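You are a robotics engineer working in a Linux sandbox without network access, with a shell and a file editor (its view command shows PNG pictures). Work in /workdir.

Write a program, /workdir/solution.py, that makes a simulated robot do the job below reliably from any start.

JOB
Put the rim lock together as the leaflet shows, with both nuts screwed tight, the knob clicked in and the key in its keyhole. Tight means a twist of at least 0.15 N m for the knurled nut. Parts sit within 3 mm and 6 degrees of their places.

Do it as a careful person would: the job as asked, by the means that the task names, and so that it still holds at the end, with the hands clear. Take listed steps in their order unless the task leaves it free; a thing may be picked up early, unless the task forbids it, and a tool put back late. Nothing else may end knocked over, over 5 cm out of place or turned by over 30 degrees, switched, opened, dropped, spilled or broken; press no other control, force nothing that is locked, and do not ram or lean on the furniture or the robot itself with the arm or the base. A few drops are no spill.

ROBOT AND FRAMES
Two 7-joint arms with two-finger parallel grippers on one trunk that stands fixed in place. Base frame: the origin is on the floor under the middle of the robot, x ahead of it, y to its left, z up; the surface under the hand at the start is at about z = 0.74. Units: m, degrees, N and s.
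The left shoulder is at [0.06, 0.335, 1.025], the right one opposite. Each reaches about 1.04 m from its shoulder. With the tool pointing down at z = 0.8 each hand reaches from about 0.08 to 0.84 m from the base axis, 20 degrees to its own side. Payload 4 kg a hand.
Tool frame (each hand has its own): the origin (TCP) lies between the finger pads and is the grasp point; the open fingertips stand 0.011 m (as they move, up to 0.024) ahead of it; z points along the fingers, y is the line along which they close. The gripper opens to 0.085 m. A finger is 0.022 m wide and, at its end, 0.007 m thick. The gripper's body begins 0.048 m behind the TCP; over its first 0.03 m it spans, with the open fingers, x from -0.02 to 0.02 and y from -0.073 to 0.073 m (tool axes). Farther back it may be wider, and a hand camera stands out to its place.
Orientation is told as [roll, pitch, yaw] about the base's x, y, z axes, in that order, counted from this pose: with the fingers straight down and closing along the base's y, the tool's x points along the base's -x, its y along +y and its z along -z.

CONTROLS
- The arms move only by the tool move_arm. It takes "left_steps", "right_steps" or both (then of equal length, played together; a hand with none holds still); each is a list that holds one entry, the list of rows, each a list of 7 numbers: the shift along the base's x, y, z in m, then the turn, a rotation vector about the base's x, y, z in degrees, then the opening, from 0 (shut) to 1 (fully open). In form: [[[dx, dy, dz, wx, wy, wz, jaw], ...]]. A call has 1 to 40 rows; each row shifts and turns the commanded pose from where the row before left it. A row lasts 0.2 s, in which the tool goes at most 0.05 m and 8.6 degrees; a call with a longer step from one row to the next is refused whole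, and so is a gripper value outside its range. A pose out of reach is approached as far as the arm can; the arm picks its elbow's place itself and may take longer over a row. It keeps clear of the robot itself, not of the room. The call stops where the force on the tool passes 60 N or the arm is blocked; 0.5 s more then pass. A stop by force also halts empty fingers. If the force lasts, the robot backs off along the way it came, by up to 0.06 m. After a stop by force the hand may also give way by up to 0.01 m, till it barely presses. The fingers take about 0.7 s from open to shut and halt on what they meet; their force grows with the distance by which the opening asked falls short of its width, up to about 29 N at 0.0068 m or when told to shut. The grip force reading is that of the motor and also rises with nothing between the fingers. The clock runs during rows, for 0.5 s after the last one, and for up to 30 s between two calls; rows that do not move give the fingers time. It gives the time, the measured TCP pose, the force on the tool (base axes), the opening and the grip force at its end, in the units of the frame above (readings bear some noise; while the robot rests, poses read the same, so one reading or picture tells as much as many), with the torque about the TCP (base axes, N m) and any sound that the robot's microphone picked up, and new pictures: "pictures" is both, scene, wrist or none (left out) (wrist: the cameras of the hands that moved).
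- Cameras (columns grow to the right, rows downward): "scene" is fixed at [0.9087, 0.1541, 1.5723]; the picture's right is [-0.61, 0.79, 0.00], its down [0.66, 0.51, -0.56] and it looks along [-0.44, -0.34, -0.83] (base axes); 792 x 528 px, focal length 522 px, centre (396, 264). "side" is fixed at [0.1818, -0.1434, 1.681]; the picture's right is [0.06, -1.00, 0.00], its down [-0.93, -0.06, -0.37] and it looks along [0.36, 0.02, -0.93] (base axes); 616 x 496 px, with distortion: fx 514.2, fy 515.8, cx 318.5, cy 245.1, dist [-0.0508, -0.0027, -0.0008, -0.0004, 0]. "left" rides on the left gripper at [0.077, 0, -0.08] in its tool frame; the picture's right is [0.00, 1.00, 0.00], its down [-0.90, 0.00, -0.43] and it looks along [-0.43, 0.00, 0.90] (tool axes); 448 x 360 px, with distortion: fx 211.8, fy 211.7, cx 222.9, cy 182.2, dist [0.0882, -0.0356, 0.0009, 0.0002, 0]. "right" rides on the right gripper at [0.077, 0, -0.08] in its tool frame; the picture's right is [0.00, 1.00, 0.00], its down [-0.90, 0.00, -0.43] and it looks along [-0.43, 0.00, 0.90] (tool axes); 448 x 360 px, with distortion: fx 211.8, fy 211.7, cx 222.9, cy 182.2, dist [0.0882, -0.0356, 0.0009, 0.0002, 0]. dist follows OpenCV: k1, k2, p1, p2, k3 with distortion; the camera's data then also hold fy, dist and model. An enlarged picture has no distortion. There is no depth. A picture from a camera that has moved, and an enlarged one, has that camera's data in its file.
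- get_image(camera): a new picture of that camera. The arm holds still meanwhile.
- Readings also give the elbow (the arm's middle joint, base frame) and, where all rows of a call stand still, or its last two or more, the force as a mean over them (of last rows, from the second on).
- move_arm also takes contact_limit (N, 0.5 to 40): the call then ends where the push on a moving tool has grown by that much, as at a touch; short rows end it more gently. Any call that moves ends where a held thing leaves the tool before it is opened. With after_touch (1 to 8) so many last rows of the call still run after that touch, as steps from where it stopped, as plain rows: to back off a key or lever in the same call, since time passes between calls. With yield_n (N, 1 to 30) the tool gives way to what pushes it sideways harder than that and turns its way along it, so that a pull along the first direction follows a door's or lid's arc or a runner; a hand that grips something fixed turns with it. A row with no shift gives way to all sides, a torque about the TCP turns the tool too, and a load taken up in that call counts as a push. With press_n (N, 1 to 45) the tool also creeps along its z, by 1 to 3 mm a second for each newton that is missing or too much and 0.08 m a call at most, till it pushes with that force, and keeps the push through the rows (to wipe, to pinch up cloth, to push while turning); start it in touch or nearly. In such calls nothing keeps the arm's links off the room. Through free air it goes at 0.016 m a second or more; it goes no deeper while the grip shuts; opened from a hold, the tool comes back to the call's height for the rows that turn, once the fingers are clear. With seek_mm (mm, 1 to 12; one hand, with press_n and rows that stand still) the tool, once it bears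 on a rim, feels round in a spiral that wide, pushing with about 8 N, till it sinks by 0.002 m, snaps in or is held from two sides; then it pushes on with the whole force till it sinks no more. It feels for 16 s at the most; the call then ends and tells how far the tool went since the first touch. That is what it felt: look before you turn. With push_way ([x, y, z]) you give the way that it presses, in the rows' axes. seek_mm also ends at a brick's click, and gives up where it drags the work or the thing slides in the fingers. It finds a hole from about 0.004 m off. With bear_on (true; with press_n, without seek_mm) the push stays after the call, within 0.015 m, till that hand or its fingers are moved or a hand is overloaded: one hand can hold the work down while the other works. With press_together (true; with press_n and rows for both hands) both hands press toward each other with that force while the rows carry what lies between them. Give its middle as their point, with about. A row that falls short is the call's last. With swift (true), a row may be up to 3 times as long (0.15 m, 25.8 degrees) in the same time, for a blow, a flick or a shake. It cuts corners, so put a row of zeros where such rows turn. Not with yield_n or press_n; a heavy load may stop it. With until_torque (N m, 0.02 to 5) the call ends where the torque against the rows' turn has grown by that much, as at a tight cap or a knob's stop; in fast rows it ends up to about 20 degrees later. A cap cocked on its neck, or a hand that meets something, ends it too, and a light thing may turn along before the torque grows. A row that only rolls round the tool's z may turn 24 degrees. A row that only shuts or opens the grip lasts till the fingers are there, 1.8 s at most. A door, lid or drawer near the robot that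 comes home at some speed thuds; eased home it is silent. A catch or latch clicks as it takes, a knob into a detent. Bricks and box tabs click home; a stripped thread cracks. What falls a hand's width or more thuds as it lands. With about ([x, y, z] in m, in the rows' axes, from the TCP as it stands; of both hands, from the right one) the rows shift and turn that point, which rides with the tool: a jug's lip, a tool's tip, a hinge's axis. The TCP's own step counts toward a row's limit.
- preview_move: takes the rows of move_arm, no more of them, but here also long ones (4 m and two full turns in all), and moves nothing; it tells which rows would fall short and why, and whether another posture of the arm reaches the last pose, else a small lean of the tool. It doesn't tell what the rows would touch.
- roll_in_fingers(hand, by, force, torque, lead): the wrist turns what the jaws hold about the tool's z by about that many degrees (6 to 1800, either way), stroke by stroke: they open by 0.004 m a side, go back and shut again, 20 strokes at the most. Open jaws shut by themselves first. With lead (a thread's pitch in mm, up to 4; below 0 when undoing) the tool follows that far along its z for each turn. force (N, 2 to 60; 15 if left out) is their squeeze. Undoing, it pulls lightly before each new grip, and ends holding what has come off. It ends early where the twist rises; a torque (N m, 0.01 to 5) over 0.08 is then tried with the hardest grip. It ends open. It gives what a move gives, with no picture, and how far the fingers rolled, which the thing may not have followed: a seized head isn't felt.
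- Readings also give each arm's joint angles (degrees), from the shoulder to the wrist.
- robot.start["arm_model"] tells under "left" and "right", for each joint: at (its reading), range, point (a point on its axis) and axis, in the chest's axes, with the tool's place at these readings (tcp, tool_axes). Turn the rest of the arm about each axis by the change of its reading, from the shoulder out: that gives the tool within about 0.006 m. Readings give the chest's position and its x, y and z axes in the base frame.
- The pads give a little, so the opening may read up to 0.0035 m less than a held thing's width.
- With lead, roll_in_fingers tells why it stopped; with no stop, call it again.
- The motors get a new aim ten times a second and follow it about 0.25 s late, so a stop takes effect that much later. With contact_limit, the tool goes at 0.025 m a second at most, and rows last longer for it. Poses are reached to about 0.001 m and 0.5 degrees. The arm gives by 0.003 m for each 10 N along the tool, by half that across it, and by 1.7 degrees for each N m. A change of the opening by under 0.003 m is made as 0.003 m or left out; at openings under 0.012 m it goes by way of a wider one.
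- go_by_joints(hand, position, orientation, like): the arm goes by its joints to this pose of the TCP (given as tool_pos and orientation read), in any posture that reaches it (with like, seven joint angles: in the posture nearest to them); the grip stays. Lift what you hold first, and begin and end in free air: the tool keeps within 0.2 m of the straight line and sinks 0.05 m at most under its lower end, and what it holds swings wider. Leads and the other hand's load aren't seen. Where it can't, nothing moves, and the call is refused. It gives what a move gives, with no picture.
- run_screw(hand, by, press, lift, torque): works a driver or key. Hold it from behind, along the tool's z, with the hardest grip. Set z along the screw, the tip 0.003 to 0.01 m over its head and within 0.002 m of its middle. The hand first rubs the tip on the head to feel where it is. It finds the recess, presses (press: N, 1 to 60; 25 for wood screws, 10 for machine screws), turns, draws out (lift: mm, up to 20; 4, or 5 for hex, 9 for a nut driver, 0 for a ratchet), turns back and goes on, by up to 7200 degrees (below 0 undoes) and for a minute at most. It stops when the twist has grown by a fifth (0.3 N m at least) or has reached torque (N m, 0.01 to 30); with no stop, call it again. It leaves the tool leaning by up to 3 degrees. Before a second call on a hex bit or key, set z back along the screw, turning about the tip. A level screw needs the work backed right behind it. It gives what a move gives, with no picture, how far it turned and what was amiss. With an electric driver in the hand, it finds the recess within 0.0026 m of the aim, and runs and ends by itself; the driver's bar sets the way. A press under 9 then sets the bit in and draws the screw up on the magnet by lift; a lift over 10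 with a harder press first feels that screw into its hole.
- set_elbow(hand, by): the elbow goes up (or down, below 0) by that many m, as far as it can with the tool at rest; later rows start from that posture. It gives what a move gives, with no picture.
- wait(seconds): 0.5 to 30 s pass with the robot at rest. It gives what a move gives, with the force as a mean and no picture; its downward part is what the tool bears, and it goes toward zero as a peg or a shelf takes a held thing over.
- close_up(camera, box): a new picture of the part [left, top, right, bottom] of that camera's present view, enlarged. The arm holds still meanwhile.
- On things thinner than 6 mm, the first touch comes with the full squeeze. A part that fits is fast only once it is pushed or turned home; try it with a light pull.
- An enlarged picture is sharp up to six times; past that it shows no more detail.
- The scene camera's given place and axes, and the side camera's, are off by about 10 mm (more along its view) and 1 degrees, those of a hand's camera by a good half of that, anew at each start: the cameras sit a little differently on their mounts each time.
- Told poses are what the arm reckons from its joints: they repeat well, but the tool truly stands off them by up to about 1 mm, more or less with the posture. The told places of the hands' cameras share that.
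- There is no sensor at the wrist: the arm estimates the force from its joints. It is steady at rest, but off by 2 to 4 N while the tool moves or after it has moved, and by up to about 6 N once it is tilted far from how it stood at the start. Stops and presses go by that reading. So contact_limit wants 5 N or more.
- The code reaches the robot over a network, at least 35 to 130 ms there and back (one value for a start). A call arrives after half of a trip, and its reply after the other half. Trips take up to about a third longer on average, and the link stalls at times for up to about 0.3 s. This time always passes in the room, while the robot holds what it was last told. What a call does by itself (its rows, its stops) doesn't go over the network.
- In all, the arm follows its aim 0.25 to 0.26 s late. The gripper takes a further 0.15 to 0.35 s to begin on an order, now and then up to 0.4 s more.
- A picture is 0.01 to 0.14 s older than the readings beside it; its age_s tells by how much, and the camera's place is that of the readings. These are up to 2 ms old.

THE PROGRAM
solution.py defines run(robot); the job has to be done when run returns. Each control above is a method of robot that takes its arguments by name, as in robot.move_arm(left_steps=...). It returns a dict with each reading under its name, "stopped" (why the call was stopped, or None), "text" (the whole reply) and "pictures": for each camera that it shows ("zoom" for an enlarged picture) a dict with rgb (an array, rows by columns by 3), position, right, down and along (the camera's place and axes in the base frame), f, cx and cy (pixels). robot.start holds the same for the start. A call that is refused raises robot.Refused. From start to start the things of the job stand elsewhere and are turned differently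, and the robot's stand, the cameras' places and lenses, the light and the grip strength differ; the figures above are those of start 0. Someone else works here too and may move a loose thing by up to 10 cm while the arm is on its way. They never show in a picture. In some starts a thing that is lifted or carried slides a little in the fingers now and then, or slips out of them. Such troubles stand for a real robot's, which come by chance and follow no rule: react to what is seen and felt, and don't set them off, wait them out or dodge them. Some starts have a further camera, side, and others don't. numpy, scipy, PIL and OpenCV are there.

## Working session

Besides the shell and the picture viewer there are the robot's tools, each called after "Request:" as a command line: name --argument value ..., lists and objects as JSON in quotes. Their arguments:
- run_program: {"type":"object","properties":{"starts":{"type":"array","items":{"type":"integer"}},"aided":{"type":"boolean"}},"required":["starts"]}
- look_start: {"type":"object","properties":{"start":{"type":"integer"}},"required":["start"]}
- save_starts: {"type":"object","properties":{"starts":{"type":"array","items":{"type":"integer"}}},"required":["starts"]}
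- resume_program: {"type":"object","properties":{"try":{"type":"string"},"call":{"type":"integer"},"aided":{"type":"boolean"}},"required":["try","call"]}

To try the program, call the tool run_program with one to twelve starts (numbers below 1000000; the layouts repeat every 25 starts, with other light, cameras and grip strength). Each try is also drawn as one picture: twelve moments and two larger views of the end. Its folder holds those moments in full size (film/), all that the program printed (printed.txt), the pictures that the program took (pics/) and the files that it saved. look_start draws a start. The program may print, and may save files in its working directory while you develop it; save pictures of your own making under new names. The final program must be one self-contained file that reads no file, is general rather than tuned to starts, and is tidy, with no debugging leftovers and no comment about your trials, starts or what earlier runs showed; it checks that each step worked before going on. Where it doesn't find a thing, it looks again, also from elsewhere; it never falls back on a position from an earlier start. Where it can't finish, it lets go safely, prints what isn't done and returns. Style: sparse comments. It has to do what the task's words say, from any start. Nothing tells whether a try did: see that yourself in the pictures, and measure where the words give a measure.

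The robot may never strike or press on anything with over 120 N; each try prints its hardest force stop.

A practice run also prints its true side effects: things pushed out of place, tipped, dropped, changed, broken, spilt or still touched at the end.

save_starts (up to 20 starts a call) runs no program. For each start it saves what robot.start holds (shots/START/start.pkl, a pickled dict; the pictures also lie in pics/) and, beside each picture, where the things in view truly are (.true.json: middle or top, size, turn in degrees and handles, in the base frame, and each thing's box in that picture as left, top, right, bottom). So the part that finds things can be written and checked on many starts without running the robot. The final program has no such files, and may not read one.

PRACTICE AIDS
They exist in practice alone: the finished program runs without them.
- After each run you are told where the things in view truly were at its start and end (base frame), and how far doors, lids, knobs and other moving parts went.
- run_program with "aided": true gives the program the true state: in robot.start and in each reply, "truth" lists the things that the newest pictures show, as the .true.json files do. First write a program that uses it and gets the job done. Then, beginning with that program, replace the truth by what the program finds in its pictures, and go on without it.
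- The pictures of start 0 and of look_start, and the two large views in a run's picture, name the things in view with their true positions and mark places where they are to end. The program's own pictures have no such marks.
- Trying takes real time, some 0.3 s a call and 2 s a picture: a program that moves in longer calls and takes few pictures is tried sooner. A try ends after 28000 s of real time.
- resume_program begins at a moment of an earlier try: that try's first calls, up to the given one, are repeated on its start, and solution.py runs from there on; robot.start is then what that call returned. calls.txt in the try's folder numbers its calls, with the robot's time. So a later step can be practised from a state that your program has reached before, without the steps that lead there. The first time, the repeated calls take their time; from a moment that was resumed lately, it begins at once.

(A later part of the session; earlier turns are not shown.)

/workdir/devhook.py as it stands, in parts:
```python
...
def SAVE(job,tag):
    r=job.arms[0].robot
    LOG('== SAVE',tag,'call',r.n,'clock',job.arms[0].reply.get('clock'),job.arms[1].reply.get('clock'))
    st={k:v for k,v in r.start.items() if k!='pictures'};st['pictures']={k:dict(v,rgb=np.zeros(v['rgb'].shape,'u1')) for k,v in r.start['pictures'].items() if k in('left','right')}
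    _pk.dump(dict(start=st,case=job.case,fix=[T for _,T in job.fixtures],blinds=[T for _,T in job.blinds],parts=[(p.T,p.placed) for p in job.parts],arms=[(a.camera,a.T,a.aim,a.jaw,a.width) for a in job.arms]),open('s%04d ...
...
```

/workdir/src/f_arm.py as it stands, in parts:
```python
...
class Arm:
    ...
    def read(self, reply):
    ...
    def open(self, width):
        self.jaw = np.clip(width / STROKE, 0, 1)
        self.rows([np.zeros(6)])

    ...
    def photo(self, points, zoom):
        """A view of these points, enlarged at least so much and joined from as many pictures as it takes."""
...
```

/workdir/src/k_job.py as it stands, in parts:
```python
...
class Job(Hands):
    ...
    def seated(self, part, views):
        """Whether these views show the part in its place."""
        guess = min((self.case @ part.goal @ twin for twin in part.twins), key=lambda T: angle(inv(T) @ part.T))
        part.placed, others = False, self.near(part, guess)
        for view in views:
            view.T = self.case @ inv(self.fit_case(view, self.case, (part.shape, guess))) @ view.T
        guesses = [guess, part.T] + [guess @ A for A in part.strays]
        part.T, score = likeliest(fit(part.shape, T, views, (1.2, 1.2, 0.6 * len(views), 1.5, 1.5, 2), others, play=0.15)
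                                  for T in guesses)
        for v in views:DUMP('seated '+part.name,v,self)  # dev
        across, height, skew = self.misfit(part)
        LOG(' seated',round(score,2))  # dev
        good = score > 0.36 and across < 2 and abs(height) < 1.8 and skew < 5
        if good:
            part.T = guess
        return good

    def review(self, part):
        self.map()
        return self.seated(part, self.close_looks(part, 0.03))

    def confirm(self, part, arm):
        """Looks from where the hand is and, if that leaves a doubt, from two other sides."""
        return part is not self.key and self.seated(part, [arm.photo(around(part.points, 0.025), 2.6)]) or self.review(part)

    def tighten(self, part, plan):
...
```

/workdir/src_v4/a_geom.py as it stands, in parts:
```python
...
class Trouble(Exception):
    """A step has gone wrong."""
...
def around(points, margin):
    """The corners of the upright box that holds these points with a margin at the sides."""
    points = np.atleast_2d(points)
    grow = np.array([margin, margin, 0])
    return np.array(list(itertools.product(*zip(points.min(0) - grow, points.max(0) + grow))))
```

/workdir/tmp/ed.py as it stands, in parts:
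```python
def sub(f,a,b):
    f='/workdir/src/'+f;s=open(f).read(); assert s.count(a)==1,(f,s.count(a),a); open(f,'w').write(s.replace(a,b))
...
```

```bash
cd /workdir && cat src/h_parts.py src/i_bench.py
```

```text
# The parts, and the ways to take hold of them.

class Part:
    """goal: its place in the case. entry: the height above that at which it is lined up, in mm.

    sites: where to pinch it, as (point, width, line of closing or None for any across z, depths of the fingertips
    under the point, cost). rests: the ways it can lie, as its upward direction, the right way first.
    twins: turns that change nothing at the goal. alikes: other poses that look nearly the same.
    strays: other ways in which it may come to sit at the goal, if not just its alikes.
    lead_in: how far out along x it is lowered, to be slid home. snug: where along its x it has least play.
    drop: the height at which it is let go. proud: how far above its goal it may stop and yet be in.
    """

    def __init__(self, name, shape, goal, entry, sites, rests, twins=(np.eye(4),), alikes=(), strays=None,
                 rolls=False, lead_in=0, snug=0, drop=0, proud=4.5, steepest=55, peg=False):
        self.name, self.shape, self.goal, self.entry, self.sites = name, shape, goal, entry * MM, sites
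        self.rests, self.twins, self.alikes, self.rolls = unit(np.array(rests, float)), twins, alikes, rolls
        self.lead_in, self.snug, self.drop, self.proud = np.array([lead_in, snug, drop, proud]) * MM
        self.steepest, self.peg, self.strays = steepest, peg, alikes if strays is None else strays
        self.T, self.holder, self.placed = None, None, False
        self.attempts, self.balks, self.tried, self.misses = 0, 0, [], []

    @property
    def centre(self):
        return apply(self.T, self.shape.centre)

    @property
    def points(self):
        return apply(self.T, self.shape.points[:800])

    def lying(self, rest):
        """The pose at rest on a floor at the origin, rolled no more than it has to be."""
        if self.rolls:
            rest = turn(UP, np.degrees(np.arctan2(self.T[2, 1], self.T[2, 0]))) @ rest
        R = swing(unit(rest), UP)
        return pose(-R @ self.shape.centre * [1, 1, 0] - UP * (self.shape.points @ rest).min(), R)

    def grips(self, T, loosely=False):
        """The holds on the part when it lies at T: tool poses in its frame, widths and costs.

        With each comes the pose from which the fingers shut. Loose holds are off centre, or start askew and turn
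        the part as they shut.
        """
        up = T[2, :3]
        upright = abs(up[2]) > 0.75
        floor = UP * np.sign(up[2]) if upright else up
        level = unit(np.cross(UP, up) + 1e-6 * Y)
        rolls = [a + b for a in (0, 180) for b in (0, 5, -5, 11, -11, 19, -19, 28, -28)]
        pitches = np.radians(np.arange(0, 360, 9))[:, None]
        liberties = [(0, 0), (9, 0), (-9, 0), (0, 20), (0, -20), (0, 40), (0, -40)] if loosely else [(0, 0)]
        found = []
        for point, width, closing, depths, cost in self.sites:
            pivot = pose(np.array(point) * MM)
            variants = [(shift, pivot @ pose(R=turn(up, skew)) @ inv(pivot), abs(shift) / 9 + abs(skew) / 10)
                        for shift, skew in liberties if not (skew and upright and closing is None)]
            lines = [closing, -closing] if closing is not None else [
                turn(UP, a) @ level for a in (range(0, 360, 15) if upright else rolls)]
            for y in lines:
                first = X if y[2] else UP
                zs = first * np.cos(pitches) + np.cross(y, first) * np.sin(pitches)
                for z in zs[(np.maximum(zs @ up, zs @ floor) < -0.55) & (abs(y @ up) < 0.5)]:
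                    x = np.cross(y, z)
                    slope, sideways = abs(x @ floor) + 1e-6, unit(np.cross(y, floor))
                    for k, depth in enumerate(depths):
                        # A slanted finger holds the part near its lower corner.
                        aside = max(0, 11 - 0.4 * depth / slope) if slope > 0.08 else 0
                        past = (depth - (11 - aside) * slope) / -(z @ floor)
                        origin = point + (past - tip(width)) * z + aside * np.sign(x @ floor) * x
                        for shift, S, extra in variants:
                            grip = pose((origin + shift * sideways) * MM, np.array([x, y, z]).T)
                            found.append((grip, S @ grip, width, cost + 0.4 * k + extra))
        grips, approaches = (np.reshape([f[k] for f in found], (-1, 4, 4)) for k in (0, 1))
        widths, costs = (np.array([f[k] for f in found], float) for k in (2, 3))
        for tried in self.tried:
            costs += 1.2 * np.exp(-np.linalg.norm(grips[:, :3, :3] - tried[:3, :3], axis=(1, 2)) ** 2 / 0.5)
        return grips, approaches, widths, costs

    def pinch(self, grip, width):
        """The part's width between the pads, and how far inside their rim they touch it; in mm."""
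        x, y, z = (apply(inv(grip), self.shape.points[:2500]) / MM).T
        inside = np.minimum(11 - np.abs(x), tip(width) - z)
        if inside.max() < 0 or z[np.abs(x) < 22].min() < -40:
            return 0, 0
        y, inside = y[inside > -0.7], inside[inside > -0.7]
        return 2 * np.abs(y).max(), min(inside[side > side.max() - 0.5].max() for side in (y, -y))


def kit():
    """The parts in the leaflet's order."""
    def spins(step):
        return [at(yaw=a) for a in range(0, 360, step)]

    def lever(name, colour, side, z, entry):
        sites = [((x, 0, 2), 19.8, Y, (3, 1.4), c) for x, c in ((22, 0), (14, 0.5))]
        sites += [((13.5, 0, 2), 44.8, X, (1.4,), 2.2)] + [((x, 0, 2), 4, UP, (6, 0, -5), 1) for x in (7, 30, -3)]
        return Part(name, lever_shape(colour, side), at(*PINS[0], z), entry, sites, [UP, -UP], drop=1.5, proud=4)

    def nut(post):
        sites = [((0, 0, 8.5), 25.2, None, (5, 3, 1), 0), ((0, 0, 17), 25.2, None, (10,), 1.5),
                 ((0, 0, 2), 14, None, (2.2,), 1), ((0, 0, -6.9), 14, None, (6,), 1.5), ((0, 0, 6.4), 12.9, UP, (8,), 2)]
        return Part('knurled nut', nut_shape(), at(*post, 38), 11, sites, [UP, X, -UP], spins(30), rolls=True,
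                    proud=8.2, steepest=2.5, peg=True)

    screws = [at(0, 0, PITCH * a / 360, a) for a in range(-360, 361, 45) if a]
    flip = pose(R=turn(X, 180))
    slumps = [at(x, 0, z) @ pose(R=turn(Y, a)) for x, z, a in ((0, 0.9, 17), (-10.3, 4.4, 39), (3.3, 2.8, -9))]
    return [
        Part('latch spring', spring_shape(), at(-53.8, 27.1, FLOOR + 5) @ pose(R=turn(Y, 90)), 6,
             [((0, 0, z), 10, None, (2.8, 1.8), abs(z) / 4) for z in (0, -7, 7, -16, 16)]
             + [((0, 0, 0), 32.3, UP, (3.5, 1), 4)], [X, UP],
             [T @ F for T in spins(5) for F in (np.eye(4), flip)], screws, rolls=True, drop=4.4),
        Part('latch bolt', latch_shape(), at(25.5, 27.1, FLOOR), 10,
             [((x, 0, 5.2), 7.6, Y, (3.7, 1.7, -0.5), abs(x - 8) / 15) for x in (8, -4, 18, -18, -36)]
             + [((42, 0, 9), 17.5, Y, (6, 2), 3), ((8, 0, 5.2), 10.4, UP, (3, 1), 0), ((44, 0, 7), 14, UP, (7,), 3)],
             [UP, Y, -Y, -UP], lead_in=6, snug=35),
        Part('follower', follower_shape(), at(*HUB, FLOOR - 2.7, 0.7), 15,
             [((0, 0, 12), 17.8, None, (6,), 0), ((0, 0, 18.5), 17.8, None, (6.5, 5.5, 4.4), 1.2),
              ((0, 0, 5), 17.8, X, (3,), 1), ((0, 0, 10.15), 20.3, UP, (6, 2), 1.5)],
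             [UP, (0.95, -0.32, 0), (-0.95, -0.32, 0), -UP], alikes=spins(90)[1:], peg=True),
        Part('dead bolt', dead_bolt_shape(), at(*PINS[0], FLOOR), 19,
             [((x, 0, 2.85), 19.6, Y, (1.7,), abs(x - 40) / 15) for x in (40, 30, 18, 0)]
             + [((64, 0, 8), 21.6, Y, (6, 2, -1.5), 1.5), ((64, 0, 7), 14, UP, (7, 2), 0)],
             [UP, Y, -Y, (0.12, 0, -1)]),
        lever('brass lever', BRASS, 1, FLOOR + 5.8, 13), lever('blued lever', BLUE, -1, FLOOR + 9.8, 9),
        Part('lock cover', Model(cover_solids()), at(0, 0, RIM), 13,
             [((*HUB, 8), 26, turn(UP, a) @ X, (4.8,), abs(a) / 40) for a in range(-75, 91, 15)], [UP], steepest=20),
        nut(POSTS[0]), nut(POSTS[1]),
        Part('door knob', knob_shape(), at(*HUB, 20.6), 32.4,
             [((0, 0, 58.2), 44, None, (16, 11, 6), 0)] + [((0, 0, z), 10.7, None, (5, 3), 5) for z in (17, 11)],
             [(0.95, 0, 0.31), UP, -UP], spins(90), [at(yaw=a) for a in (-30, -15, 15, 30, 45)], strays=[],
             rolls=True, proud=7, peg=True),
        Part('door key', key_shape(), at(*KEYHOLE, 12), 29,
             [((x, 0, 59.9), 4.3, Y, (9, 6, 1.5), abs(x) / 3) for x in (0, -6, 6)]
             + [((0, 0, z), 6, None, (2.8, 2), c) for z, c in ((29, 0), (12, 2))]
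             + [((0, 0, 59.9), 25.3, X, (1.8,), 3)], [UP, Y, -Y], alikes=spins(90)[1:], strays=slumps, steepest=30)]


# Looking at the bench.

LOWEST = 48 * MM
FLOORS = BENCH + np.array([0, 8, 15, 22, 30, 38]) * MM


class Bench:
    """What is known of the bench, and the arms that look at it."""

    def __init__(self, robot):
        self.arms = [Arm(robot, 'left'), Arm(robot, 'right')]
        self.parts = kit()
        self.spring, self.latch, self.follower, *_, self.cover = self.parts[:7]
        self.nuts, (self.knob, self.key) = self.parts[7:9], self.parts[9:]
        self.case, self.case_shape, self.closed_shape = None, case_shape(), case_shape(closed=True)
        self.fixtures, self.blinds = [], []
        self.terrain = Terrain([], 0.93)

    def bodies(self, *but):
        return self.fixtures + [(p.shape, p.T) for p in self.parts if p not in but and p.T is not None]

    def loose(self, *but):
        return [p for p in self.parts if p not in but and p.T is not None and not p.placed]

    def near(self, part, T):
        """The things that might hide some of the part in this pose."""
        centre, reach = apply(T, part.shape.centre), part.shape.radius + 0.07
        return [(model, P) for model, P in self.bodies(part)
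                if np.linalg.norm(apply(P, model.centre) - centre) < model.radius + reach]

    def map(self, *but):
        self.terrain = Terrain(self.bodies(*but) + self.blinds, BENCH)

    def park(self, arm):
        if not arm.parked:
            self.swing(arm, arm.home)

    def travel(self, arm, T, load=np.zeros((0, 3))):
        self.park(self.arms[arm is self.arms[0]])
        return self.swing(arm, T, load)

    def swing(self, arm, T, load=np.zeros((0, 3))):
        """Up, across and down, no higher than it takes to clear everything; a load goes nearly straight."""
        points = np.concatenate([*hand_points(round(arm.width)), load])[::3]
        for level in np.arange(min(arm.aim[2, 3], T[2, 3]), 1.15, 0.008):
            a, b = (arm.raised(P, level - P[2, 3]) if level > P[2, 3] else P for P in (arm.aim, T))
            legs = arm.legs(a, b) if len(load) else [b]
            if all(self.terrain.airy(P, points, 12 * MM) and apply(P, points)[:, 2].min() > BENCH + LOWEST
                   for ends in zip([a, *legs], legs) for P in arm.between(*ends)):
                break
        stopped = a is not arm.aim and arm.move(a)
        return stopped or next(filter(None, map(arm.swing_to, legs)), None) or (b is not T and arm.move(T))

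    def go_to_see(self, options, gap=15 * MM):
        """Takes the cheapest of these (cost, arm, pose) that has room."""
        for _, arm, T in sorted(options, key=lambda o: o[0]):
            if self.terrain.airy(T, np.concatenate(hand_points(round(arm.width))), gap):
                self.travel(arm, T)
                return arm
        raise Trouble('there is no room to look')

    def overlook(self, target, height, half, zoom):
        """A view from above of the square around target."""
        options = []
        for arm in self.arms:
            poses, costs, lines = arm.vantages(target, height, (0, 10, 20, 30, 40))
            costs += np.degrees(np.arccos(np.minimum(-lines[:, 2], 1))) / 10
            options += [(cost, arm, T) for cost, T in zip(costs, poses)]
        return self.go_to_see(options).photo(target + ring(circle(0, 0, half), 0), zoom)

    def find_case(self):
        for x, y in (0.62, -0.04), (0.6, 0.2), (0.6, -0.28), (0.42, 0.1), (0.42, -0.15), (0.76, 0):
            target = np.array([x, y, BENCH])
            view = self.overlook(target, 0.42, 0.22, 2.5)
            matches = Chart([view], around(target, 0.25), 2 * MM).matches(
                self.case_shape, np.eye(3), BENCH + np.array([-0.012, 0, 0.012]), 3, count=220)
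            T, score = likeliest(fit(self.case_shape, T @ at(yaw=yaw), [view], (3, 3, 5, 1, 1, 1.5))
                                 for _, T in matches for yaw in (0, 180))
            LOG('case',round(score,2),T[:3,3],heading(T))  # dev
            if score > 0.48:
                return T
        raise Trouble('the lock case was not found')

    def sightings(self, arm):
        """The case's corners as this hand's camera sees them in unlike postures."""
        model, seen, turns = self.case_shape, [], []
        for distance, aside in ((0.34, 20), (0.21, -12), (0.34, -20), (0.21, 12), (0.3, 0)) * 2:
            poses, costs, _ = arm.vantages(apply(self.case, model.centre), distance, (0, 15, 30, 42), aside)
            if turns:
                costs -= 2 * np.min([(R.inv() * Rotation.from_matrix(poses[:, :3, :3])).magnitude()
                                     + 2 * np.linalg.norm(poses[:, :3, 2] - R.as_matrix()[:, 2], axis=1)
                                     for R in turns], 0)
            self.go_to_see([(cost, arm, T) for cost, T in zip(costs, poses)])
            turns.append(Rotation.from_matrix(arm.T[:3, :3]))
            view = arm.photo(around(apply(self.case, model.corners), 8 * MM), 2.6)
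            (_, T), = Chart([view], around(self.case[:3, 3], 0.125), MM).matches(
                model, np.eye(3), self.case[2, 3] + np.arange(-12, 13, 4) * MM, 1,
                heading(self.case) + np.arange(-2, 3), 220)
            T, score = fit(model, T, [view], (1.5, 1.5, 3, 0.8, 0.8, 0.7), rounds=4, most=500)
            LOG(' cal',arm.side,round(score,2),T[:3,3]*1e3,round(heading(T),2),round(lean(T),2))  # dev
            if score > 0.45:
                seen.append((arm, view.tool, apply(inv(view.T) @ T, model.corners)))
            if len(seen) == 5:
                return seen
        raise Trouble('the lock case could not be seen well enough')

    def calibrate(self):
        """Finds where the cameras truly sit on the hands, and with that where the case is."""
        seen = [s for arm in self.arms for s in self.sightings(arm)]

        def misfit(x):
            case, mounts = self.case @ twist(x[:6]), dict(zip(self.arms, x[6:].reshape(2, 6)))
            errors = [(case[2, 3] - BENCH) / (0.5 * MM), case[2, :2] / 0.001]
            errors += [m / [0.004, 0.004, 0.01, 0.01, 0.01, 0.01] for m in mounts.values()]
            for arm, tool, points in seen:
                error = apply(inv(tool @ arm.camera @ twist(mounts[arm])) @ case, self.case_shape.corners) - points
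                error -= 0.6 * unit(points) * (error * unit(points)).sum(1, keepdims=True)
                errors.append(error.ravel() / (0.6 * MM))
            return np.hstack(errors)

        best = least_squares(misfit, np.zeros(18), loss='soft_l1', x_scale=1e-3)
        self.case = self.case @ twist(best.x[:6])
        for arm, mount in zip(self.arms, best.x[6:].reshape(2, 6)):
            arm.camera = arm.camera @ twist(mount)
        LOG(' mounts',best.x[6:]*np.tile(np.repeat([1e3,57.3],3),2),best.fun[15:].reshape(10,-1).std(1),'case',self.case[:3,3]*1e3,heading(self.case),lean(self.case))  # dev

    def spot(self, u, v):
        return apply(self.case, np.array([u, v, 0]) * MM)

    def find_leaflet(self, views):
        model = leaflet_shape()
        for u in 0, -120, 120:
            views = views + [self.overlook(self.spot(u, 170), 0.37, 0.2, 3)]
            chart = Chart(views, np.array([self.spot(-380, 100), self.spot(380, 320)]), 3 * MM)
            (_, T), = chart.matches(model, np.eye(3), [BENCH + 3 * MM], 1, heading(self.case) + np.arange(-14, 15), 300)
            T, score = fit(model, T, views, (3, 3, 0.5, 0.3, 0.3, 0.7))
            LOG('leaflet',round(score,2),apply(inv(self.case),T[:3,3])*1e3,heading(inv(self.case)@T))  # dev
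            if score > 0.33:
                return [(leaflet_room(), pose([*T[:2, 3], BENCH], turn(UP, heading(T))))]
        return [(leaflet_room(), self.case @ at(u, 125)) for u in (-100, 100)]

    def sweep(self, wider=0):
        return [self.overlook(self.spot(u * (1 + wider / 12), v * (1 + wider / 12)), 0.37, 0.165, 4)
                for u, v in ((190, -150), (190, 60), (0, -150), (-190, -150), (-190, 60), (0, 60))]

    def get_bearings(self):
        for arm in self.arms:
            arm.swing_to(arm.home)
        self.case = self.find_case()
        self.terrain = Terrain([(Model([box(WOOD, -700, 700, -420, 500, 0, 85)], 50), self.case)]
                               + [(leaflet_room(), self.case @ at(u, 115)) for u in (-100, 100, 500)], BENCH)
        self.calibrate()
        views = self.sweep()
        self.blinds = self.find_leaflet([views[1], *views[4:]]) + [(surroundings(), self.case)]
        self.fixtures = [(self.case_shape, self.case)]
        for model, u in (lever_board_shape(), -175), (key_board_shape(), 165.3):
            T, score = fit(model, self.case @ at(u), views, (1.5, 1.5, 0.2, 0.1, 0.1, 0.5))
            LOG('board',round(score,2),untwist(inv(self.case)@T)*np.repeat([1e3,57.3],3))  # dev
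            self.fixtures.append((model, T))
        levers, keys = (T for _, T in self.fixtures[1:])
        holders = {'brass lever': levers @ at(-28, -38, 17), 'blued lever': levers @ at(-28, 0, 17),
                   'door key': keys @ at(25.7, 26, 7.6) @ pose(R=turn(Y, 4))}
        for part in self.parts:
            part.T = part.holder = holders.get(part.name)
        self.survey(views)

    def survey(self, views, region=None, wanted=None):
        """Checks the loose parts against these views, and searches them for those that are not where they were."""
        if region is None:
            region = np.array([self.spot(u, v) for u in (-340, 360) for v in (-290, 240)])
        for part in self.loose():
            showing = [v for v in views if v.inside(v.project(part.points)[0]).mean() > 0.9]
            if showing:
                T, score = fit(part.shape, part.T, showing, (1.5, 1.5, 0.7, 1, 1, 2), self.near(part, part.T))
                LOG(' check',part.name,round(score,2),(apply(T,part.shape.centre)-part.centre)*1e3)  # dev
                part.T = T if score > 0.33 else None
        for part in sorted(self.parts, key=lambda p: -p.shape.radius - 0.01 * (p in self.nuts)):
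            if part.T is None:
                self.map()
                chart = Chart(views, region, 1.25 * MM, self.bodies(), self.blinds)
                T, score = self.search(part, chart, 4, 0.48)
                LOG(' found',part.name,round(score,2),*([apply(inv(self.case)@T,part.shape.centre)*1e3,'up',T[2,:3]] if score else []))  # dev
                part.T = T if score > (0.22 if part is wanted else 0.36) else None
        for v in views:DUMP('survey',v,self)  # dev
        self.map()

    def in_keyhole(self, part, T):
        """Whether this is the key, with its shank through the keyhole and its bit under the slot."""
        T = inv(self.case) @ T
        depth = RIM * MM - T[2, 3]
        if part is not self.key or min(T[0, 0], T[2, 2]) < 0.5 or depth < 0:
            return False
        u, v, _ = apply(T, UP * depth / T[2, 2]) / MM
        return -4 < u - KEYHOLE[0] < 12 and abs(v - KEYHOLE[1]) < 3

    def judge(self, part, T, views, spread=(1.5, 1.5, 1.5, 3, 3, 4), **options):
        """Fits the part; the score is less where it would hang in the air, be sunk in, or have the wrong colour."""
        model = part.shape
        others = self.near(part, T)
        T, score = fit(model, T, views, spread, others, **options)
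        centre, points = apply(T, model.centre), apply(T, model.points[:200])
        raised = points[:80] + UP * 3.5 * MM
        sunk = 1 - np.mean(in_sight(others, centre + 2 * UP, raised) & (raised[:, 2] > BENCH))
        score *= all(np.linalg.norm(centre - p.centre) > 8 * MM for p in self.loose(part))
        score *= 0.8 ** (self.terrain.fall(points) > 5 * MM) * max(1 - 1.5 * sunk, 0.4, self.in_keyhole(part, T))
        return T, score * hue(model, T, views)

    def search(self, part, chart, most, enough):
        """The pose, at or near one of its rests, in which the part best explains the chart's edges."""
        def judge(T):
            T, score = self.judge(part, T, chart.views, most=160)
            centre = apply(T, part.shape.centre)
            return T, score * 0.7 ** sum(np.linalg.norm(centre - miss) < 8 * MM for miss in part.misses)

        best = np.eye(4), -1
        for floors in FLOORS[:3], FLOORS[3:]:
            for k, rest in enumerate(part.rests):
                fits = [judge(T) for _, T in chart.matches(part.shape, swing(rest, UP), floors, most)]
                first, _ = likeliest(fits)
                T, score = likeliest(fits + [judge(first @ A) for A in part.alikes])
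                if 0.15 < score < enough:
                    tipped = [self.terrain.rest(part.shape, L) for L in leaning(part.shape, T)]
                    T, score = likeliest([(T, score), *map(judge, tipped)])
                LOG('      ',round((floors[0]-BENCH)*1e3),k,np.round([f[1] for f in fits],2),round(score,2))  # dev
                best = likeliest([best, (T, score * (0.87 if k or floors[0] > BENCH else 1))])
                if best[1] > enough:
                    return best
        return best

    def ransack(self, part, chart):
        """Searches for the part in every attitude."""
        matches = [chart.matches(part.shape, swing(up, UP), FLOORS, 1, count=80)[0] for up in attitudes(part.shape)]
        matches.sort(key=lambda match: -match[0])
        fits = [self.judge(part, T, chart.views, (2, 2, 3, 7, 7, 5), rounds=4, most=160) for _, T in matches[:24]]
        LOG('       ransack',len(matches),np.round([f[1] for f in fits],2))  # dev
        return likeliest(fits)

    def outlooks(self, arm, model, T, others, distance, tilts, views, along):
        """Options for go_to_see: cheap if they show much of the model, are unlike these views, and look along."""
        centre, samples = apply(T, model.centre), apply(T, model.points[:40]) + UP * MM
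        poses, costs, lines = arm.vantages(centre, distance, tilts)
        for line in np.unique(lines.round(6), axis=0):
            hidden = 1 - in_sight(others, centre - distance * line, samples).mean()
            alike = sum(max(0.8 - np.linalg.norm(line - unit(centre - view.eye)), 0) for view in views)
            costs[np.abs(lines - line).max(1) < 1e-5] += 4 * hidden + 5 * alike - 5 * abs(line @ along)
        return [(cost + 0.4 * arm.parked, arm, P) for cost, P in zip(costs, poses)]

    def close_looks(self, part, margin, earlier=()):
        """Two near views of the part from unlike directions."""
        views, arms = [], self.arms
        for _ in range(2):
            arm = self.go_to_see([option for arm in arms for option in self.outlooks(
                arm, part.shape, part.T, self.near(part, part.T), 0.16 + part.shape.radius, (0, 15, 28, 40),
                [*earlier, *views], part.T[:3, 1] * (part is self.key))])
            views.append(arm.photo(around(part.points, margin), 3))
            arms = [arm]
        return views

    def identify(self, part, views, thorough):
        """The pose of the part in these near views, and how well they bear it out."""
        def better(best, rivals):
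            rival = likeliest(rivals, best)
            return rival if rival[1] > best[1] + 0.03 else best

        def refit(T, spread=(1, 1, 1, 4, 4, 4)):
            return self.judge(part, T, views, spread, rounds=4)

        model, region, others = part.shape, around(part.points, 0.025), self.near(part, part.T)
        guesses = leaning(model, part.T)
        if part is self.key:
            guesses += [self.case @ part.goal @ A for A in part.strays]
        best = better(refit(part.T, (2, 2, 2, 5, 5, 5)), [refit(T, (2, 2, 2, 5, 5, 5)) for T in guesses])
        if best[1] < 0.55 or best[0][2, :3] @ part.rests[0] < 0.9 and not part.rolls:
            found, _ = self.search(part, Chart(views, region, 0.8 * MM, others, self.blinds), 2, 0.65)
            best = better(best, [refit(found)])
        best = better(best, [refit(best[0] @ A) for A in part.alikes])
        if thorough and best[1] < 0.55:
            found, _ = self.ransack(part, Chart(views, region, 1.25 * MM, others, self.blinds))
            best = better(best, [refit(found @ A) for A in (np.eye(4), *part.alikes)])
        if abs(self.terrain.fall(apply(best[0], model.points[:800]))) < 6 * MM:
            settled = refit(self.terrain.rest(model, best[0]), (1, 1, 0.3, 1.5, 1.5, 1.5))
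            best = settled if settled[1] > best[1] - 0.06 else best
        return best

    def inspect(self, part):
        """Measures how the part lies, with more views if in doubt; false if it is not about where it was."""
        views = []
        for again in False, True:
            self.map()
            guess = part.centre
            views += self.close_looks(part, 12 * MM * (1 + again), views)
            self.map(part)
            part.T, score = self.identify(part, views, again)
            LOG(' inspect',part.name,round(score,2),apply(inv(self.case),part.centre)*1e3,'moved',(part.centre-guess)*1e3,'up',part.T[2,:3],'fall %.1f'%(self.terrain.fall(part.points)*1e3))  # dev
            for v in views[-2:]:DUMP('inspect '+part.name,v,self,guess=guess)  # dev
            if score < 0.17 or score > 0.48 and np.linalg.norm(part.centre - guess) < 12 * MM:
                break
        return score > 0.4

    def locate(self, part):
        """Looks where the part was last, then around there, then everywhere."""
        last = None if part.T is None else part.centre * [1, 1, 0] + UP * BENCH
        for attempt in range(5):
            if part.T is not None:
                guess = part.centre
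                if self.inspect(part):
                    return self.map()
                part.misses.append(guess)
            part.T = None
            if attempt in (0, 2) and last is not None:
                shifts = np.array([[1], [-1]]) * (0.07 * X if attempt else 0.04 * Y)
                self.survey([self.overlook(last + shift, 0.36, 0.17, 4) for shift in shifts], around(last, 0.18), part)
            elif attempt < 4:
                self.survey(self.sweep(attempt), wanted=part)
        raise Trouble(f'the {part.name} was not found')
```

```bash
cd /workdir && cat src/f_arm.py src/g_terrain.py src/j_plan.py
```

```text
# The arms.

DOWNWARD = np.diag([-1., 1., -1.])
STROKE, REACH, TOUCH, GIVE = 85.3, 0.729, 6, 0.3 * MM


class Arm:
    def __init__(self, robot, side):
        self.robot, self.side, self.sign = robot, side, 1 if side == 'right' else -1
        start = robot.start
        model = start['arm_model'][side]
        chest = pose(start['chest position'], np.array(start['chest axes']).T)
        joints = apply(chest, [*model['point'], model['tcp']])
        self.shoulder = np.r_[joints[0, :2], joints[1, 2]]
        self.upper, self.fore, self.hand = np.linalg.norm(np.diff(joints[1::2], axis=0), axis=1)
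        self.heard, self.held = '', None
        self.read(start)
        self.aim, self.jaw = self.T, 1
        self.home = pose([0.33, -0.55 * self.sign, 1.08], turn(UP, 90 * self.sign) @ DOWNWARD)
        self.lens = start['pictures'][side]
        axes = Rotation.from_matrix(np.array([self.lens[k] for k in ('right', 'down', 'along')]).T)
        self.camera = inv(self.T) @ pose(self.lens['position'], axes.as_matrix())

    def read(self, reply):
        turned = Rotation.from_euler('xyz', reply[self.side + '_orientation'], degrees=True)
        self.T = pose(reply[self.side + '_tool_pos'], turned.as_matrix() @ DOWNWARD)
        self.width = reply[self.side + '_grip_width'] / MM
        self.force = np.array(reply[self.side + '_ft_force'])
        self.reply = reply  # dev
        self.heard += str(reply.get('heard') or '')
        return reply.get('stopped')

    @property
    def parked(self):
        return np.linalg.norm(self.T[:3, 3] - self.home[:3, 3]) < 0.02

    def wrist(self, T):
        return T[..., :3, 3] - self.hand * T[..., :3, 2] - self.shoulder

    def joints(self, T):
        """The elbow-up joint angles for one or many tool poses."""
        w = self.wrist(T)
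        r, d = np.hypot(w[..., 0], w[..., 1]), np.linalg.norm(w, axis=-1)
        bend = np.arccos(np.clip((d ** 2 - self.upper ** 2 - self.fore ** 2) / (2 * self.upper * self.fore), -1, 1))
        lift = np.arctan2(r, w[..., 2]) - np.arctan2(self.fore * np.sin(bend), self.upper + self.fore * np.cos(bend))
        azimuth = np.arctan2(w[..., 1], w[..., 0])
        M = Rotation.from_euler('ZY', np.stack([azimuth, lift + bend], -1)).inv().as_matrix() @ T[..., :3, :3]
        return np.degrees(np.stack([
            self.sign * azimuth, lift, 0 * lift, bend, -self.sign * np.arctan2(M[..., 1, 2], M[..., 0, 2]),
            np.arccos(np.clip(M[..., 2, 2], -1, 1)), -self.sign * np.arctan2(-M[..., 2, 1], M[..., 2, 0])], -1))

    def tool(self, q):
        def rotation(axes, *angles):
            return Rotation.from_euler(axes, np.stack(angles, -1), degrees=True).as_matrix()
        upper = rotation('ZY', self.sign * q[0], q[1])
        fore = rotation('ZY', self.sign * q[0], q[1] + q[3])
        R = fore @ rotation('ZYZ', -self.sign * q[4], q[5], 180 - self.sign * q[6])
        return pose(self.shoulder + self.upper * upper[:, 2] + self.fore * fore[:, 2] + self.hand * R[:, 2], R)

    def strain(self, T):
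        """Zero for an easy posture, infinite for one out of reach."""
        q, d = np.abs(self.joints(T)), np.linalg.norm(self.wrist(T), axis=-1)
        able = ((d < REACH) & (q[..., 0] < 110) & (q[..., 3] < 138) & (q[..., 4] < 120) & (q[..., 5] > 12)
                & (q[..., 5] < 112) & (q[..., 6] < 163))
        cost = (np.maximum(d - 0.67, 0) / 0.05) ** 2 + np.maximum(q[..., 6] - 135, 0) / 40 + (q[..., 4] / 90) ** 2
        return np.where(able, cost + np.maximum(28 - q[..., 5], 0) / 16, np.inf)

    def raised(self, T, by):
        """The pose lifted, and drawn in if the arm would fall short."""
        T = pose(UP * by) @ T
        w = self.wrist(T)
        spare = np.sqrt(max(REACH ** 2 - w[2] ** 2, 0)) - np.hypot(*w[:2]) - 1e-4
        return pose(min(spare, 0) * unit(w * [1, 1, 0])) @ T

    def between(self, a, b):
        """The poses along the joints' way from a to b."""
        qa, qb = self.joints(a), self.joints(b)
        return map(self.tool, np.linspace(qa, qb, int(np.abs((qb - qa) * [4, 4, 0, 3, 2, 2, 1]).max() / 6) + 2))

    def legs(self, a, b, splits=2):
        """Stops that keep the joints' way from a to b near the straight line."""
        middle = self.tool((self.joints(a) + self.joints(b)) / 2)
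        stop = pose((a + b)[:3, 3] / 2, middle[:3, :3])
        if not splits or np.linalg.norm(stop - middle) < 0.03 or np.isinf(self.strain(stop)):
            return [b]
        return self.legs(a, stop, splits - 1) + self.legs(stop, b, splits - 1)

    def rows(self, rows, **options):
        steps = {self.side + '_steps': [[[*map(float, row), float(self.jaw)] for row in rows]]}
        return self.read(self.robot.move_arm(**steps, pictures='none', **options))

    def move(self, T, step=20, **options):
        """Goes in a straight line, step mm a row; returns why it stopped early, if it did."""
        shift = T[:3, 3] - self.aim[:3, 3]
        spin = Rotation.from_matrix(T[:3, :3] @ self.aim[:3, :3].T).as_rotvec(degrees=True)
        n = int(np.ceil(max(np.linalg.norm(shift) / (step * MM), np.linalg.norm(spin) / 6, 1)))
        for first in range(0, n, 40):
            stopped = self.rows([np.r_[shift, spin] / n] * min(40, n - first), **options)
            if stopped:
                LOG('   stopped:',stopped[:100],'F',self.force)  # dev
                along = unit(shift) * (unit(shift) @ (self.T - T)[:3, 3])
                self.aim = pose(along) @ T if "row's line" in stopped and np.linalg.norm(spin) < 0.1 else self.T
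                return stopped
        self.aim = T
        return None

    def shift(self, by, step=20, **options):
        return self.move(pose(by) @ self.aim, step, **options)

    def feel(self, by, step=3):
        """Shifts until something is touched."""
        return self.shift(by, step, contact_limit=TOUCH)

    def trim(self, T, point):
        """The tool moves in steps of a millimetre; a slight lean takes up what that leaves at this point of it."""
        lever = self.T[:3, :3] @ point
        miss = (apply(T, point) - apply(self.T, point)) * [1, 1, 0]
        LOG('   trim',miss*1e3)  # dev
        if np.linalg.norm(miss) > 0.25 * MM:
            spin = np.cross(UP, miss) / min(lever[2], -0.02)
            spin *= min(1, np.radians(1.1) / np.linalg.norm(spin))
            self.move(pose(self.aim[:3, 3], Rotation.from_rotvec(spin).as_matrix() @ self.T[:3, :3]))

    def press(self, force, by=np.zeros(3), **options):
        """Bears down with this force, while shifting so far."""
        stopped = self.rows([np.r_[by / 10, 0, 0, 0]] * 10, press_n=force, push_way=[0, 0, -1], **options)
        LOG('   press',stopped,self.force,(self.T-self.aim)[:3,3]*1e3,[l for l in self.reply['text'].split('\n') if not l.startswith(('left','right','chest'))])  # dev
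        self.aim = self.T if stopped else pose(-UP * GIVE * force) @ self.T

    def roll(self, by, torque):
        """Screws on what the fingers hold, or off if by is below zero; returns why it stopped."""
        stopped = self.read(self.robot.roll_in_fingers(hand=self.side, by=by, force=20, torque=torque,
                                                       lead=THREAD if by > 0 else -THREAD))
        LOG('   roll',by,stopped,self.T[:3,3]*1e3,self.width,self.force,[l for l in self.reply['text'].split('\n') if not l.startswith(('left','right','chest'))])  # dev
        self.aim = self.T
        return stopped or ''

    def swing_to(self, T):
        with warnings.catch_warnings():
            warnings.filterwarnings('ignore', 'Gimbal lock')
            orientation = Rotation.from_matrix(T[:3, :3] @ DOWNWARD).as_euler('xyz', degrees=True)
        try:
            stopped = self.read(self.robot.go_by_joints(hand=self.side, position=T[:3, 3].tolist(),
                                                        orientation=orientation.tolist(), like=self.joints(T).tolist()))
        except self.robot.Refused as why:
            LOG('   REFUSED',why)  # dev
            path = np.linspace(self.joints(self.aim), self.joints(T), 7)[1:-1]
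            return next(filter(None, map(self.move, [*map(self.tool, path), T])), None)
        if stopped:LOG('   swing stopped:',stopped)  # dev
        self.aim = self.T if stopped else T
        return stopped

    def open(self, width):
        self.jaw = np.clip(width / STROKE, 0, 1)
        self.rows([np.zeros(6)])

    def vantages(self, target, distance, tilts, aside=0):
        """Reachable poses from which the camera sees target clear of the fingers, with their costs and sight lines."""
        grid = np.array(list(itertools.product(tilts, range(0, 360, 30), range(0, 360, 20), (5, 15), [aside])))
        grid = grid[(grid[:, 0] > 0) | (grid[:, 1] == 0)]
        sight = Rotation.from_euler('ZYZ', grid[:, [1, 0, 2]], degrees=True).as_matrix() @ DOWNWARD
        T = np.tile(np.eye(4), (len(sight), 1, 1))
        T[:, :3, :3] = sight @ Rotation.from_euler('yx', grid[:, 3:], degrees=True).as_matrix()
        T[:, :3, 3] = target - distance * sight[:, :, 2] - T[:, :3, :3] @ self.camera[:3, 3]
        cost = self.strain(T) + np.abs(self.joints(T) - self.joints(self.T)).max(1) / 150
        ok = np.isfinite(cost)
        return T[ok], cost[ok], sight[ok, :, 2]

    def photo(self, points, zoom):
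        """A view of these points, enlarged at least so much and joined from as many pictures as it takes."""
        lens = self.lens
        size = np.array(lens['rgb'].shape[1::-1])
        K = np.array([[lens['f'], 0, lens['cx']], [0, lens.get('fy', lens['f']), lens['cy']], [0, 0, 1]])
        seen = apply(inv(self.T @ self.camera), points)
        seen = np.clip(seen / np.maximum(seen[:, 2:], 0.01), -1.1, 1.1)
        uv = cv2.projectPoints(seen, np.zeros(3), np.zeros(3), K, np.array(lens.get('dist', np.zeros(5))))[0][:, 0]
        uv = np.clip(uv, 0, size)
        half = size / max(zoom, min(5, *0.99 * size / (np.ptp(uv, axis=0) + 1))) / 2
        spans = []
        for lo, hi, h, full in zip(uv.min(0), uv.max(0), half, size):
            n = max(1, int(np.ceil((hi - lo - 0.2 * h) / (1.8 * h))))
            spans.append(np.clip(np.linspace(lo + h, hi - h, n) if n > 1 else [(lo + hi) / 2], h, full - h))
        self.read(self.robot.wait(seconds=0.5))
        tiles = [self.robot.close_up(camera=self.side, box=np.r_[c - half, c + half].tolist())['pictures']['zoom']
                 for c in itertools.product(*spans)]
        return View(join(tiles), self.T, self.camera, self.width)


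# Keeping the hands off things.

class Terrain:
    """The height of everything on the bench, on a 1 mm grid; a margin widens the things by so many mm."""
    ORIGIN, SHAPE = np.array([0, -0.9]), (1300, 1800)

    def __init__(self, bodies, bench):
        top = np.full(self.SHAPE, bench, np.float32)
        faces = []
        for model, T in bodies:
            for f in model.faces:
                f = apply(T, f)
                faces += zip(f[..., 2].max(1), np.rint((f[..., :2] - self.ORIGIN)[..., ::-1] / MM).astype(np.int32))
        for z, outline in sorted(faces, key=lambda f: f[0]):
            cv2.fillPoly(top, [outline], z)
        self.tops = {0: top}

    def height(self, points, margin=9):
        if margin not in self.tops:
            grow = cv2.dilate if margin > 0 else cv2.erode
            self.tops[margin] = grow(self.tops[0], np.ones((2 * abs(margin) + 1,) * 2))
        cells = np.clip(np.rint((points[..., :2] - self.ORIGIN) / MM), 0, np.array(self.SHAPE) - 1).astype(int)
        return self.tops[margin][cells[..., 0], cells[..., 1]]

    def gap(self, points, margin=9):
        return (points[:, 2] - self.height(points, margin)).min()

    def fall(self, points):
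        """How far these points would fall to rest; less than zero if they are sunk in."""
        most = self.gap(points, -2)
        return most if most < 3 * MM else max(self.gap(points, 2), 0)

    def rest(self, model, T):
        return pose(-UP * self.fall(apply(T, model.points[:800]))) @ T

    def airy(self, T, points, gap=10 * MM):
        return self.gap(apply(T, points)) > gap

    def fouls(self, poses, widths):
        """For many hand poses at once: whether something is where the fingertips shut."""
        x, side, out = np.array(list(itertools.product(range(-10, 11, 5), (-1, 1), (1, 3, 5, 7)))).T
        tips = np.dstack(np.broadcast_arrays(x, side * (widths[:, None] / 2 + out), tip(widths)[:, None])) * MM
        tips = np.einsum('gij,gpj->gpi', poses[:, :3, :3], tips) + poses[:, None, :3, 3]
        return (tips[..., 2] < self.height(tips, 0)).any(1)

    def crowding(self, T, width):
        """Zero for a hand with room around its fingers, infinite for one that touches something."""
        fingers, body = hand_points(round(width))
        if self.gap(apply(T, body), 5) > 3 * MM:
            fingers = apply(T, fingers)
            for margin, cost in ((9, 0), (5, 0.2), (2, 0.7), (0, 2)):
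                if self.gap(fingers, margin) > 0.3 * MM:
                    return cost + 0.7 * (not self.airy(T, body))
        return np.inf


# Choosing an arm and a grip.

HOVER, APART = 45 * MM, 130 * MM
Plan = collections.namedtuple('Plan', 'arm grip approach width opening target cost')


def cost_of(*plans):
    return sum(plan.cost if plan else np.inf for plan in plans)


def awkwardness(T):
    """The cost of a leaning tool."""
    return (np.degrees(np.arccos(np.minimum(-T[..., 2, 2], 1))) / 28) ** 2 + (T[..., 2, 1] / 0.17) ** 2


def room_to_pick(terrain, part, T, grip, approach, width):
    """The cost of a scant hold and of want of room for the open fingers; and how far to open them."""
    span, bite = part.pinch(grip, width)
    if not 0.7 * width < span < width + 1.4 or bite < 1.3:
        return np.inf, 0
    least = max(width, part.pinch(approach, width)[0] - 1.4)
    return min((max(terrain.crowding(T @ approach @ pose(-UP * back), least + gap) for back in (0, 0.02))
                + cost + 10 / bite ** 2, least + gap) for gap, cost in ((9, 0), (6, 0.3), (3.5, 1)))


def plan_move(arms, terrain, part, T, targets, final, loosely=False):
    """The easiest way to take the part from T to one of the targets, or None. The terrain is without the part."""
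    grips, approaches, widths, costs = part.grips(T, loosely)
    if not len(grips):
        return None
    picks = T @ approaches
    costs = np.where(terrain.fouls(T @ grips, widths) | terrain.fouls(picks, widths + 3), np.inf, costs)
    costs = np.array([np.maximum(arm.strain(picks), arm.strain(picks @ pose(-UP * HOVER))) + 0.3 * arm.parked
                      for arm in arms]) + costs + awkwardness(picks)
    ups = np.einsum('ti,gij->gtj', targets[:, 2, :3], grips[:, :3, :3])
    steepest = np.cos(np.radians(part.steepest if final else 56))
    g, t = np.nonzero((-ups[..., 2] > steepest) & (np.abs(ups[..., 1]) < (0.2 if final else 0.85))
                      & np.isfinite(costs).any(0)[:, None])
    if not len(g):
        return None
    places = targets[t] @ grips[g]
    # The camera has to see past the part to its underside.
    sight = unit(places[:, :3, :3] @ arms[0].camera[:3, 3])[:, 2]
    total = costs[:, g] + awkwardness(places) + final * 40 * np.maximum(sight - 0.9, 0)
    total += [np.maximum(arm.strain(places), arm.strain(pose(UP * HOVER) @ places))
              + np.abs(arm.joints(picks)[g, 6] - arm.joints(places)[:, 6]) / 600 for arm in arms]
    room = functools.cache(lambda k: room_to_pick(terrain, part, T, grips[k], approaches[k], widths[k]))
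    best = None
    for a, k in zip(*np.unravel_index(np.argsort(total, axis=None), total.shape)):
        if total[a, k] >= cost_of(best):
            break
        cost, opening = room(g[k])
        if total[a, k] + cost < cost_of(best):
            cost += total[a, k] + terrain.crowding(places[k], widths[g[k]] + 0.5)
            if cost < cost_of(best):
                best = Plan(arms[a], grips[g[k]], approaches[g[k]], widths[g[k]], opening, targets[t[k]], cost)
    return best


def unlike_holds(arm, terrain, part, poses):
    """The ways for this arm to take or leave the part in any of these poses, which differ only in heading."""
    grips, _, widths, costs = part.grips(poses[0])
    if not len(grips):
        return []
    costs = np.where(terrain.fouls(poses[0] @ grips, widths), np.inf, costs)
    costs = costs + [awkwardness(T) + np.maximum(arm.strain(T), arm.strain(T @ pose(-UP * HOVER)))
                     for T in poses[:, None] @ grips]
    marks = np.concatenate([grips[:, :3, 3] / (2 * MM), grips[:, :3, 1] / 0.4, grips[:, :3, 2] / 0.3], 1)
    plans, left = [], costs.min(0)
    while len(left) and left.min() < 9:
        k = left.argmin()
        T = poses[costs[:, k].argmin()]
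        cost, opening = room_to_pick(terrain, part, T, grips[k], grips[k], widths[k])
        if np.isfinite(cost):
            plans.append(Plan(arm, grips[k], grips[k], widths[k], opening, T, left[k] + cost))
            left[np.linalg.norm(marks - marks[k], axis=1) < 1] = np.inf
        left[k] = np.inf
    return plans


def outside(points, T, blocks):
    """How far the nearest of these points is from the blocks of a hand at T, in mm."""
    points, boxes = apply(inv(T), points)[..., None, :] / MM, np.reshape(blocks, (-1, 3, 2))
    return np.maximum(boxes[..., 0] - points, points - boxes[..., 1]).max(-1).min((-1, -2))


def daylight(A, width_a, B, width_b):
    """The gap between two hands in mm; that between their bodies counts for less."""
    return min(outside(apply(B, points), A, sum(hand_blocks(width_a), [])) - spare
               for points, spare in zip(hand_points(round(width_b)), (0, 6)))


def pairings(firsts, seconds):
    """The pairs of holds in which the second's fingers keep off the first hand."""
    fingers = np.array([apply(plan.grip, skin(hand_blocks(plan.width)[0][::2], 12)) for plan in seconds])
    for first in firsts if seconds else []:
        pads, links, _ = hand_blocks(first.width)
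        for k in np.flatnonzero(outside(fingers, first.grip, pads + links[:2]) > 2.5):
            yield first, seconds[k]


def meeting(terrain, part, first, second, spot):
    """A pose of the part above spot at which both hands reach it, each from its own side."""
    poses = np.tile(np.eye(4), (4000, 1, 1))
    poses[:, :3, :3] = Rotation.random(len(poses), random_state=0).as_matrix()
    poses[:, :3, 3] = spot + UP * np.linspace(0.07, 0.2, len(poses))[:, None] - poses[:, :3, :3] @ part.shape.centre
    costs, hands = 15 * (poses[:, 2, 3] - BENCH), []
    for plan, back in itertools.product((first, second), (0, APART)):
        hands.append(poses @ plan.grip @ pose(-UP * back))
        costs += plan.arm.strain(hands[-1]) / 2 + np.where(hands[-1][:, 1, 2] * plan.arm.sign > 0.45, 0, np.inf)
    points = np.concatenate(hand_points(40))
    for k in np.argsort(costs)[:np.isfinite(costs).sum()]:
        if all(terrain.airy(T[k], points, 20 * MM) for T in hands):
            return poses[k]
    return None


def plan_hand_over(arms, terrain, part, targets, spot):
    """One hand takes the part and passes it to the other, which leaves it at one of the targets."""
    pairs = [pair for giver, taker in (arms, arms[::-1]) for pair in pairings(
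        unlike_holds(giver, terrain, part, part.T[None]), unlike_holds(taker, terrain, part, targets))]
    best, samples = (None,), part.shape.points[:60]
    for first, second in sorted(pairs, key=lambda pair: cost_of(*pair))[:3000]:
        if cost_of(first, second) + 2.5 > cost_of(*best):
            break
        gap = daylight(first.grip, first.width, second.grip, second.width)
        if gap > 2.5:
            gap = min(gap, *(daylight(a.grip @ pose(-UP * back), a.width + 8, b.grip, b.width)
                             for a, b in ((first, second), (second, first)) for back in (0, 0.015, 0.04)))
        if gap > 2.5:
            eye = (second.grip @ pose(-UP * HOVER) @ second.arm.camera)[:3, 3]
            hidden = 1 - in_sight([(hand_shape(round(first.width)), first.grip)], eye, samples).mean()
            first = first._replace(cost=first.cost + 2 + 6 / gap + 8 * hidden ** 2)
            if cost_of(first, second) < cost_of(*best):
                place = meeting(terrain, part, first, second, spot)
                best = best if place is None else (first._replace(target=place), second)
    return best


def plan_drag(arms, terrain, part):
    """An arm, a pose in which its shut fingers bear on the part, and a stroke towards more room; or None."""
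    points = part.points
    sunk = min(terrain.gap(points, 0), 0) - 1.5 * MM
    strokes = [s for length in (0.02, 0.01) for s in ring(circle(0, 0, length, 16), 0)
               if all(terrain.gap(points + s * share, 0) > sunk for share in (0.25, 0.5, 0.75, 1))]
    if not strokes:
        return None
    stroke = min(strokes, key=lambda s: sum(np.mean(terrain.height(points + s, margin) > points[:, 2] + 2 * MM)
                                            for margin in (5, 9, 18, 45)) - np.linalg.norm(s))
    tops = points[points[:, 2] > points[:, 2].max() - 1.5 * MM]
    top = tops[np.linalg.norm(tops - part.centre, axis=1).argmin()]
    spots = [(0, x, y) for x in (0, -7, 7) for y in (0, -4, 4)] + [(t, -9 * np.sign(t), 0) for t in (-30, -15, 15, 30)]
    poses = np.array([pose(top, turn(UP, yaw) @ DOWNWARD @ turn(Y, tilt)) @ at(-x, -y, -tip(0))
                      for yaw in range(0, 360, 15) for tilt, x, y in spots])
    costs = awkwardness(poses) + np.tile([np.hypot(x, y) / 5 for _, x, y in spots], 24)
    costs += [min(max(terrain.crowding(pose(stroke * share + UP * MM) @ T, 0) for share in (0, 0.5, 1)), 99) for T in poses]
    costs = costs + [np.maximum(arm.strain(poses), arm.strain(pose(UP * HOVER + stroke) @ poses)) for arm in arms]
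    a, k = np.unravel_index(costs.argmin(), costs.shape)
    return (arms[a], poses[k], stroke) if costs[a, k] < 99 else None
```

```bash
cd /workdir && cat tmp/ed.py && cat > tmp/e1.py <<'E'
exec(open('tmp/ed.py').read())
sub('src/k_job.py',"good = score > 0.36 and across < 2","good = score > (0.36 if part is self.spring else 0.42) and across < 2")
sub('src/k_job.py',"""        return part is not self.key and self.seated(part, [arm.photo(around(part.points, 0.025), 2.6)]) or self.review(part)
""","""        if part is not self.key and self.seated(part, [arm.photo(around(part.points, 0.025), 2.6)]):
            return True
        return self.review(part)
""")
sub('devhook.py',"""    r=job.arms[0].robot
""","""    r=job.arms[0].robot
    if max(a.reply.get('clock',0) for a in job.arms)>globals().get('CAP',3000):raise Trouble('DEV CAP')
""")
E
python3 tmp/e1.py && ./build devhook.py && ls runs | tail -5 && grep -h "SAVE" runs/021_start0/log.txt | tail -3
```

```text
def sub(f,a,b):
    f='/workdir/src/'+f;s=open(f).read(); assert s.count(a)==1,(f,s.count(a),a); open(f,'w').write(s.replace(a,b))
def between(f,a,b,new):
    f='/workdir/src/'+f;s=open(f).read(); assert s.count(a)==1,(f,s.count(a),a); i=s.index(a); j=s.index(b,i) if b else len(s); open(f,'w').write(s[:i]+new+s[j:])Traceback (most recent call last):
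  File "/workdir/tmp/e1.py", line 2, in <module>
    sub('src/k_job.py',"good = score > 0.36 and across < 2","good = score > (0.36 if part is self.spring else 0.42) and across < 2")
    ~~~^^^^^^^^^^^^^^^^^^^^^^^^^^^^^^^^^^^^^^^^^^^^^^^^^^^^^^^^^^^^^^^^^^^^^^^^^^^^^^^^^^^^^^^^^^^^^^^^^^^^^^^^^^^^^^^^^^^^^^^^^^^^^
  File "<string>", line 2, in sub
FileNotFoundError: [Errno 2] No such file or directory: '/workdir/src/src/k_job.py'
```

```bash
cd /workdir && sed -i "s#'src/k_job.py'#'k_job.py'#; s#'devhook.py'#'../devhook.py'#" tmp/e1.py && python3 tmp/e1.py && ./build devhook.py && ls runs | tail -5 && grep -h "SAVE" runs/021_start0/log.txt | tail -3
```

```text
2167 solution.py
021_start9
022_start9
023_start9
024_start9
025_start9
  77 == SAVE knurled nut call 564 clock 415.6 916.8
  80 == SAVE door knob call 601 clock 415.6 1137.7
  83 == SAVE door key call 652 clock 415.6 1202.9
```

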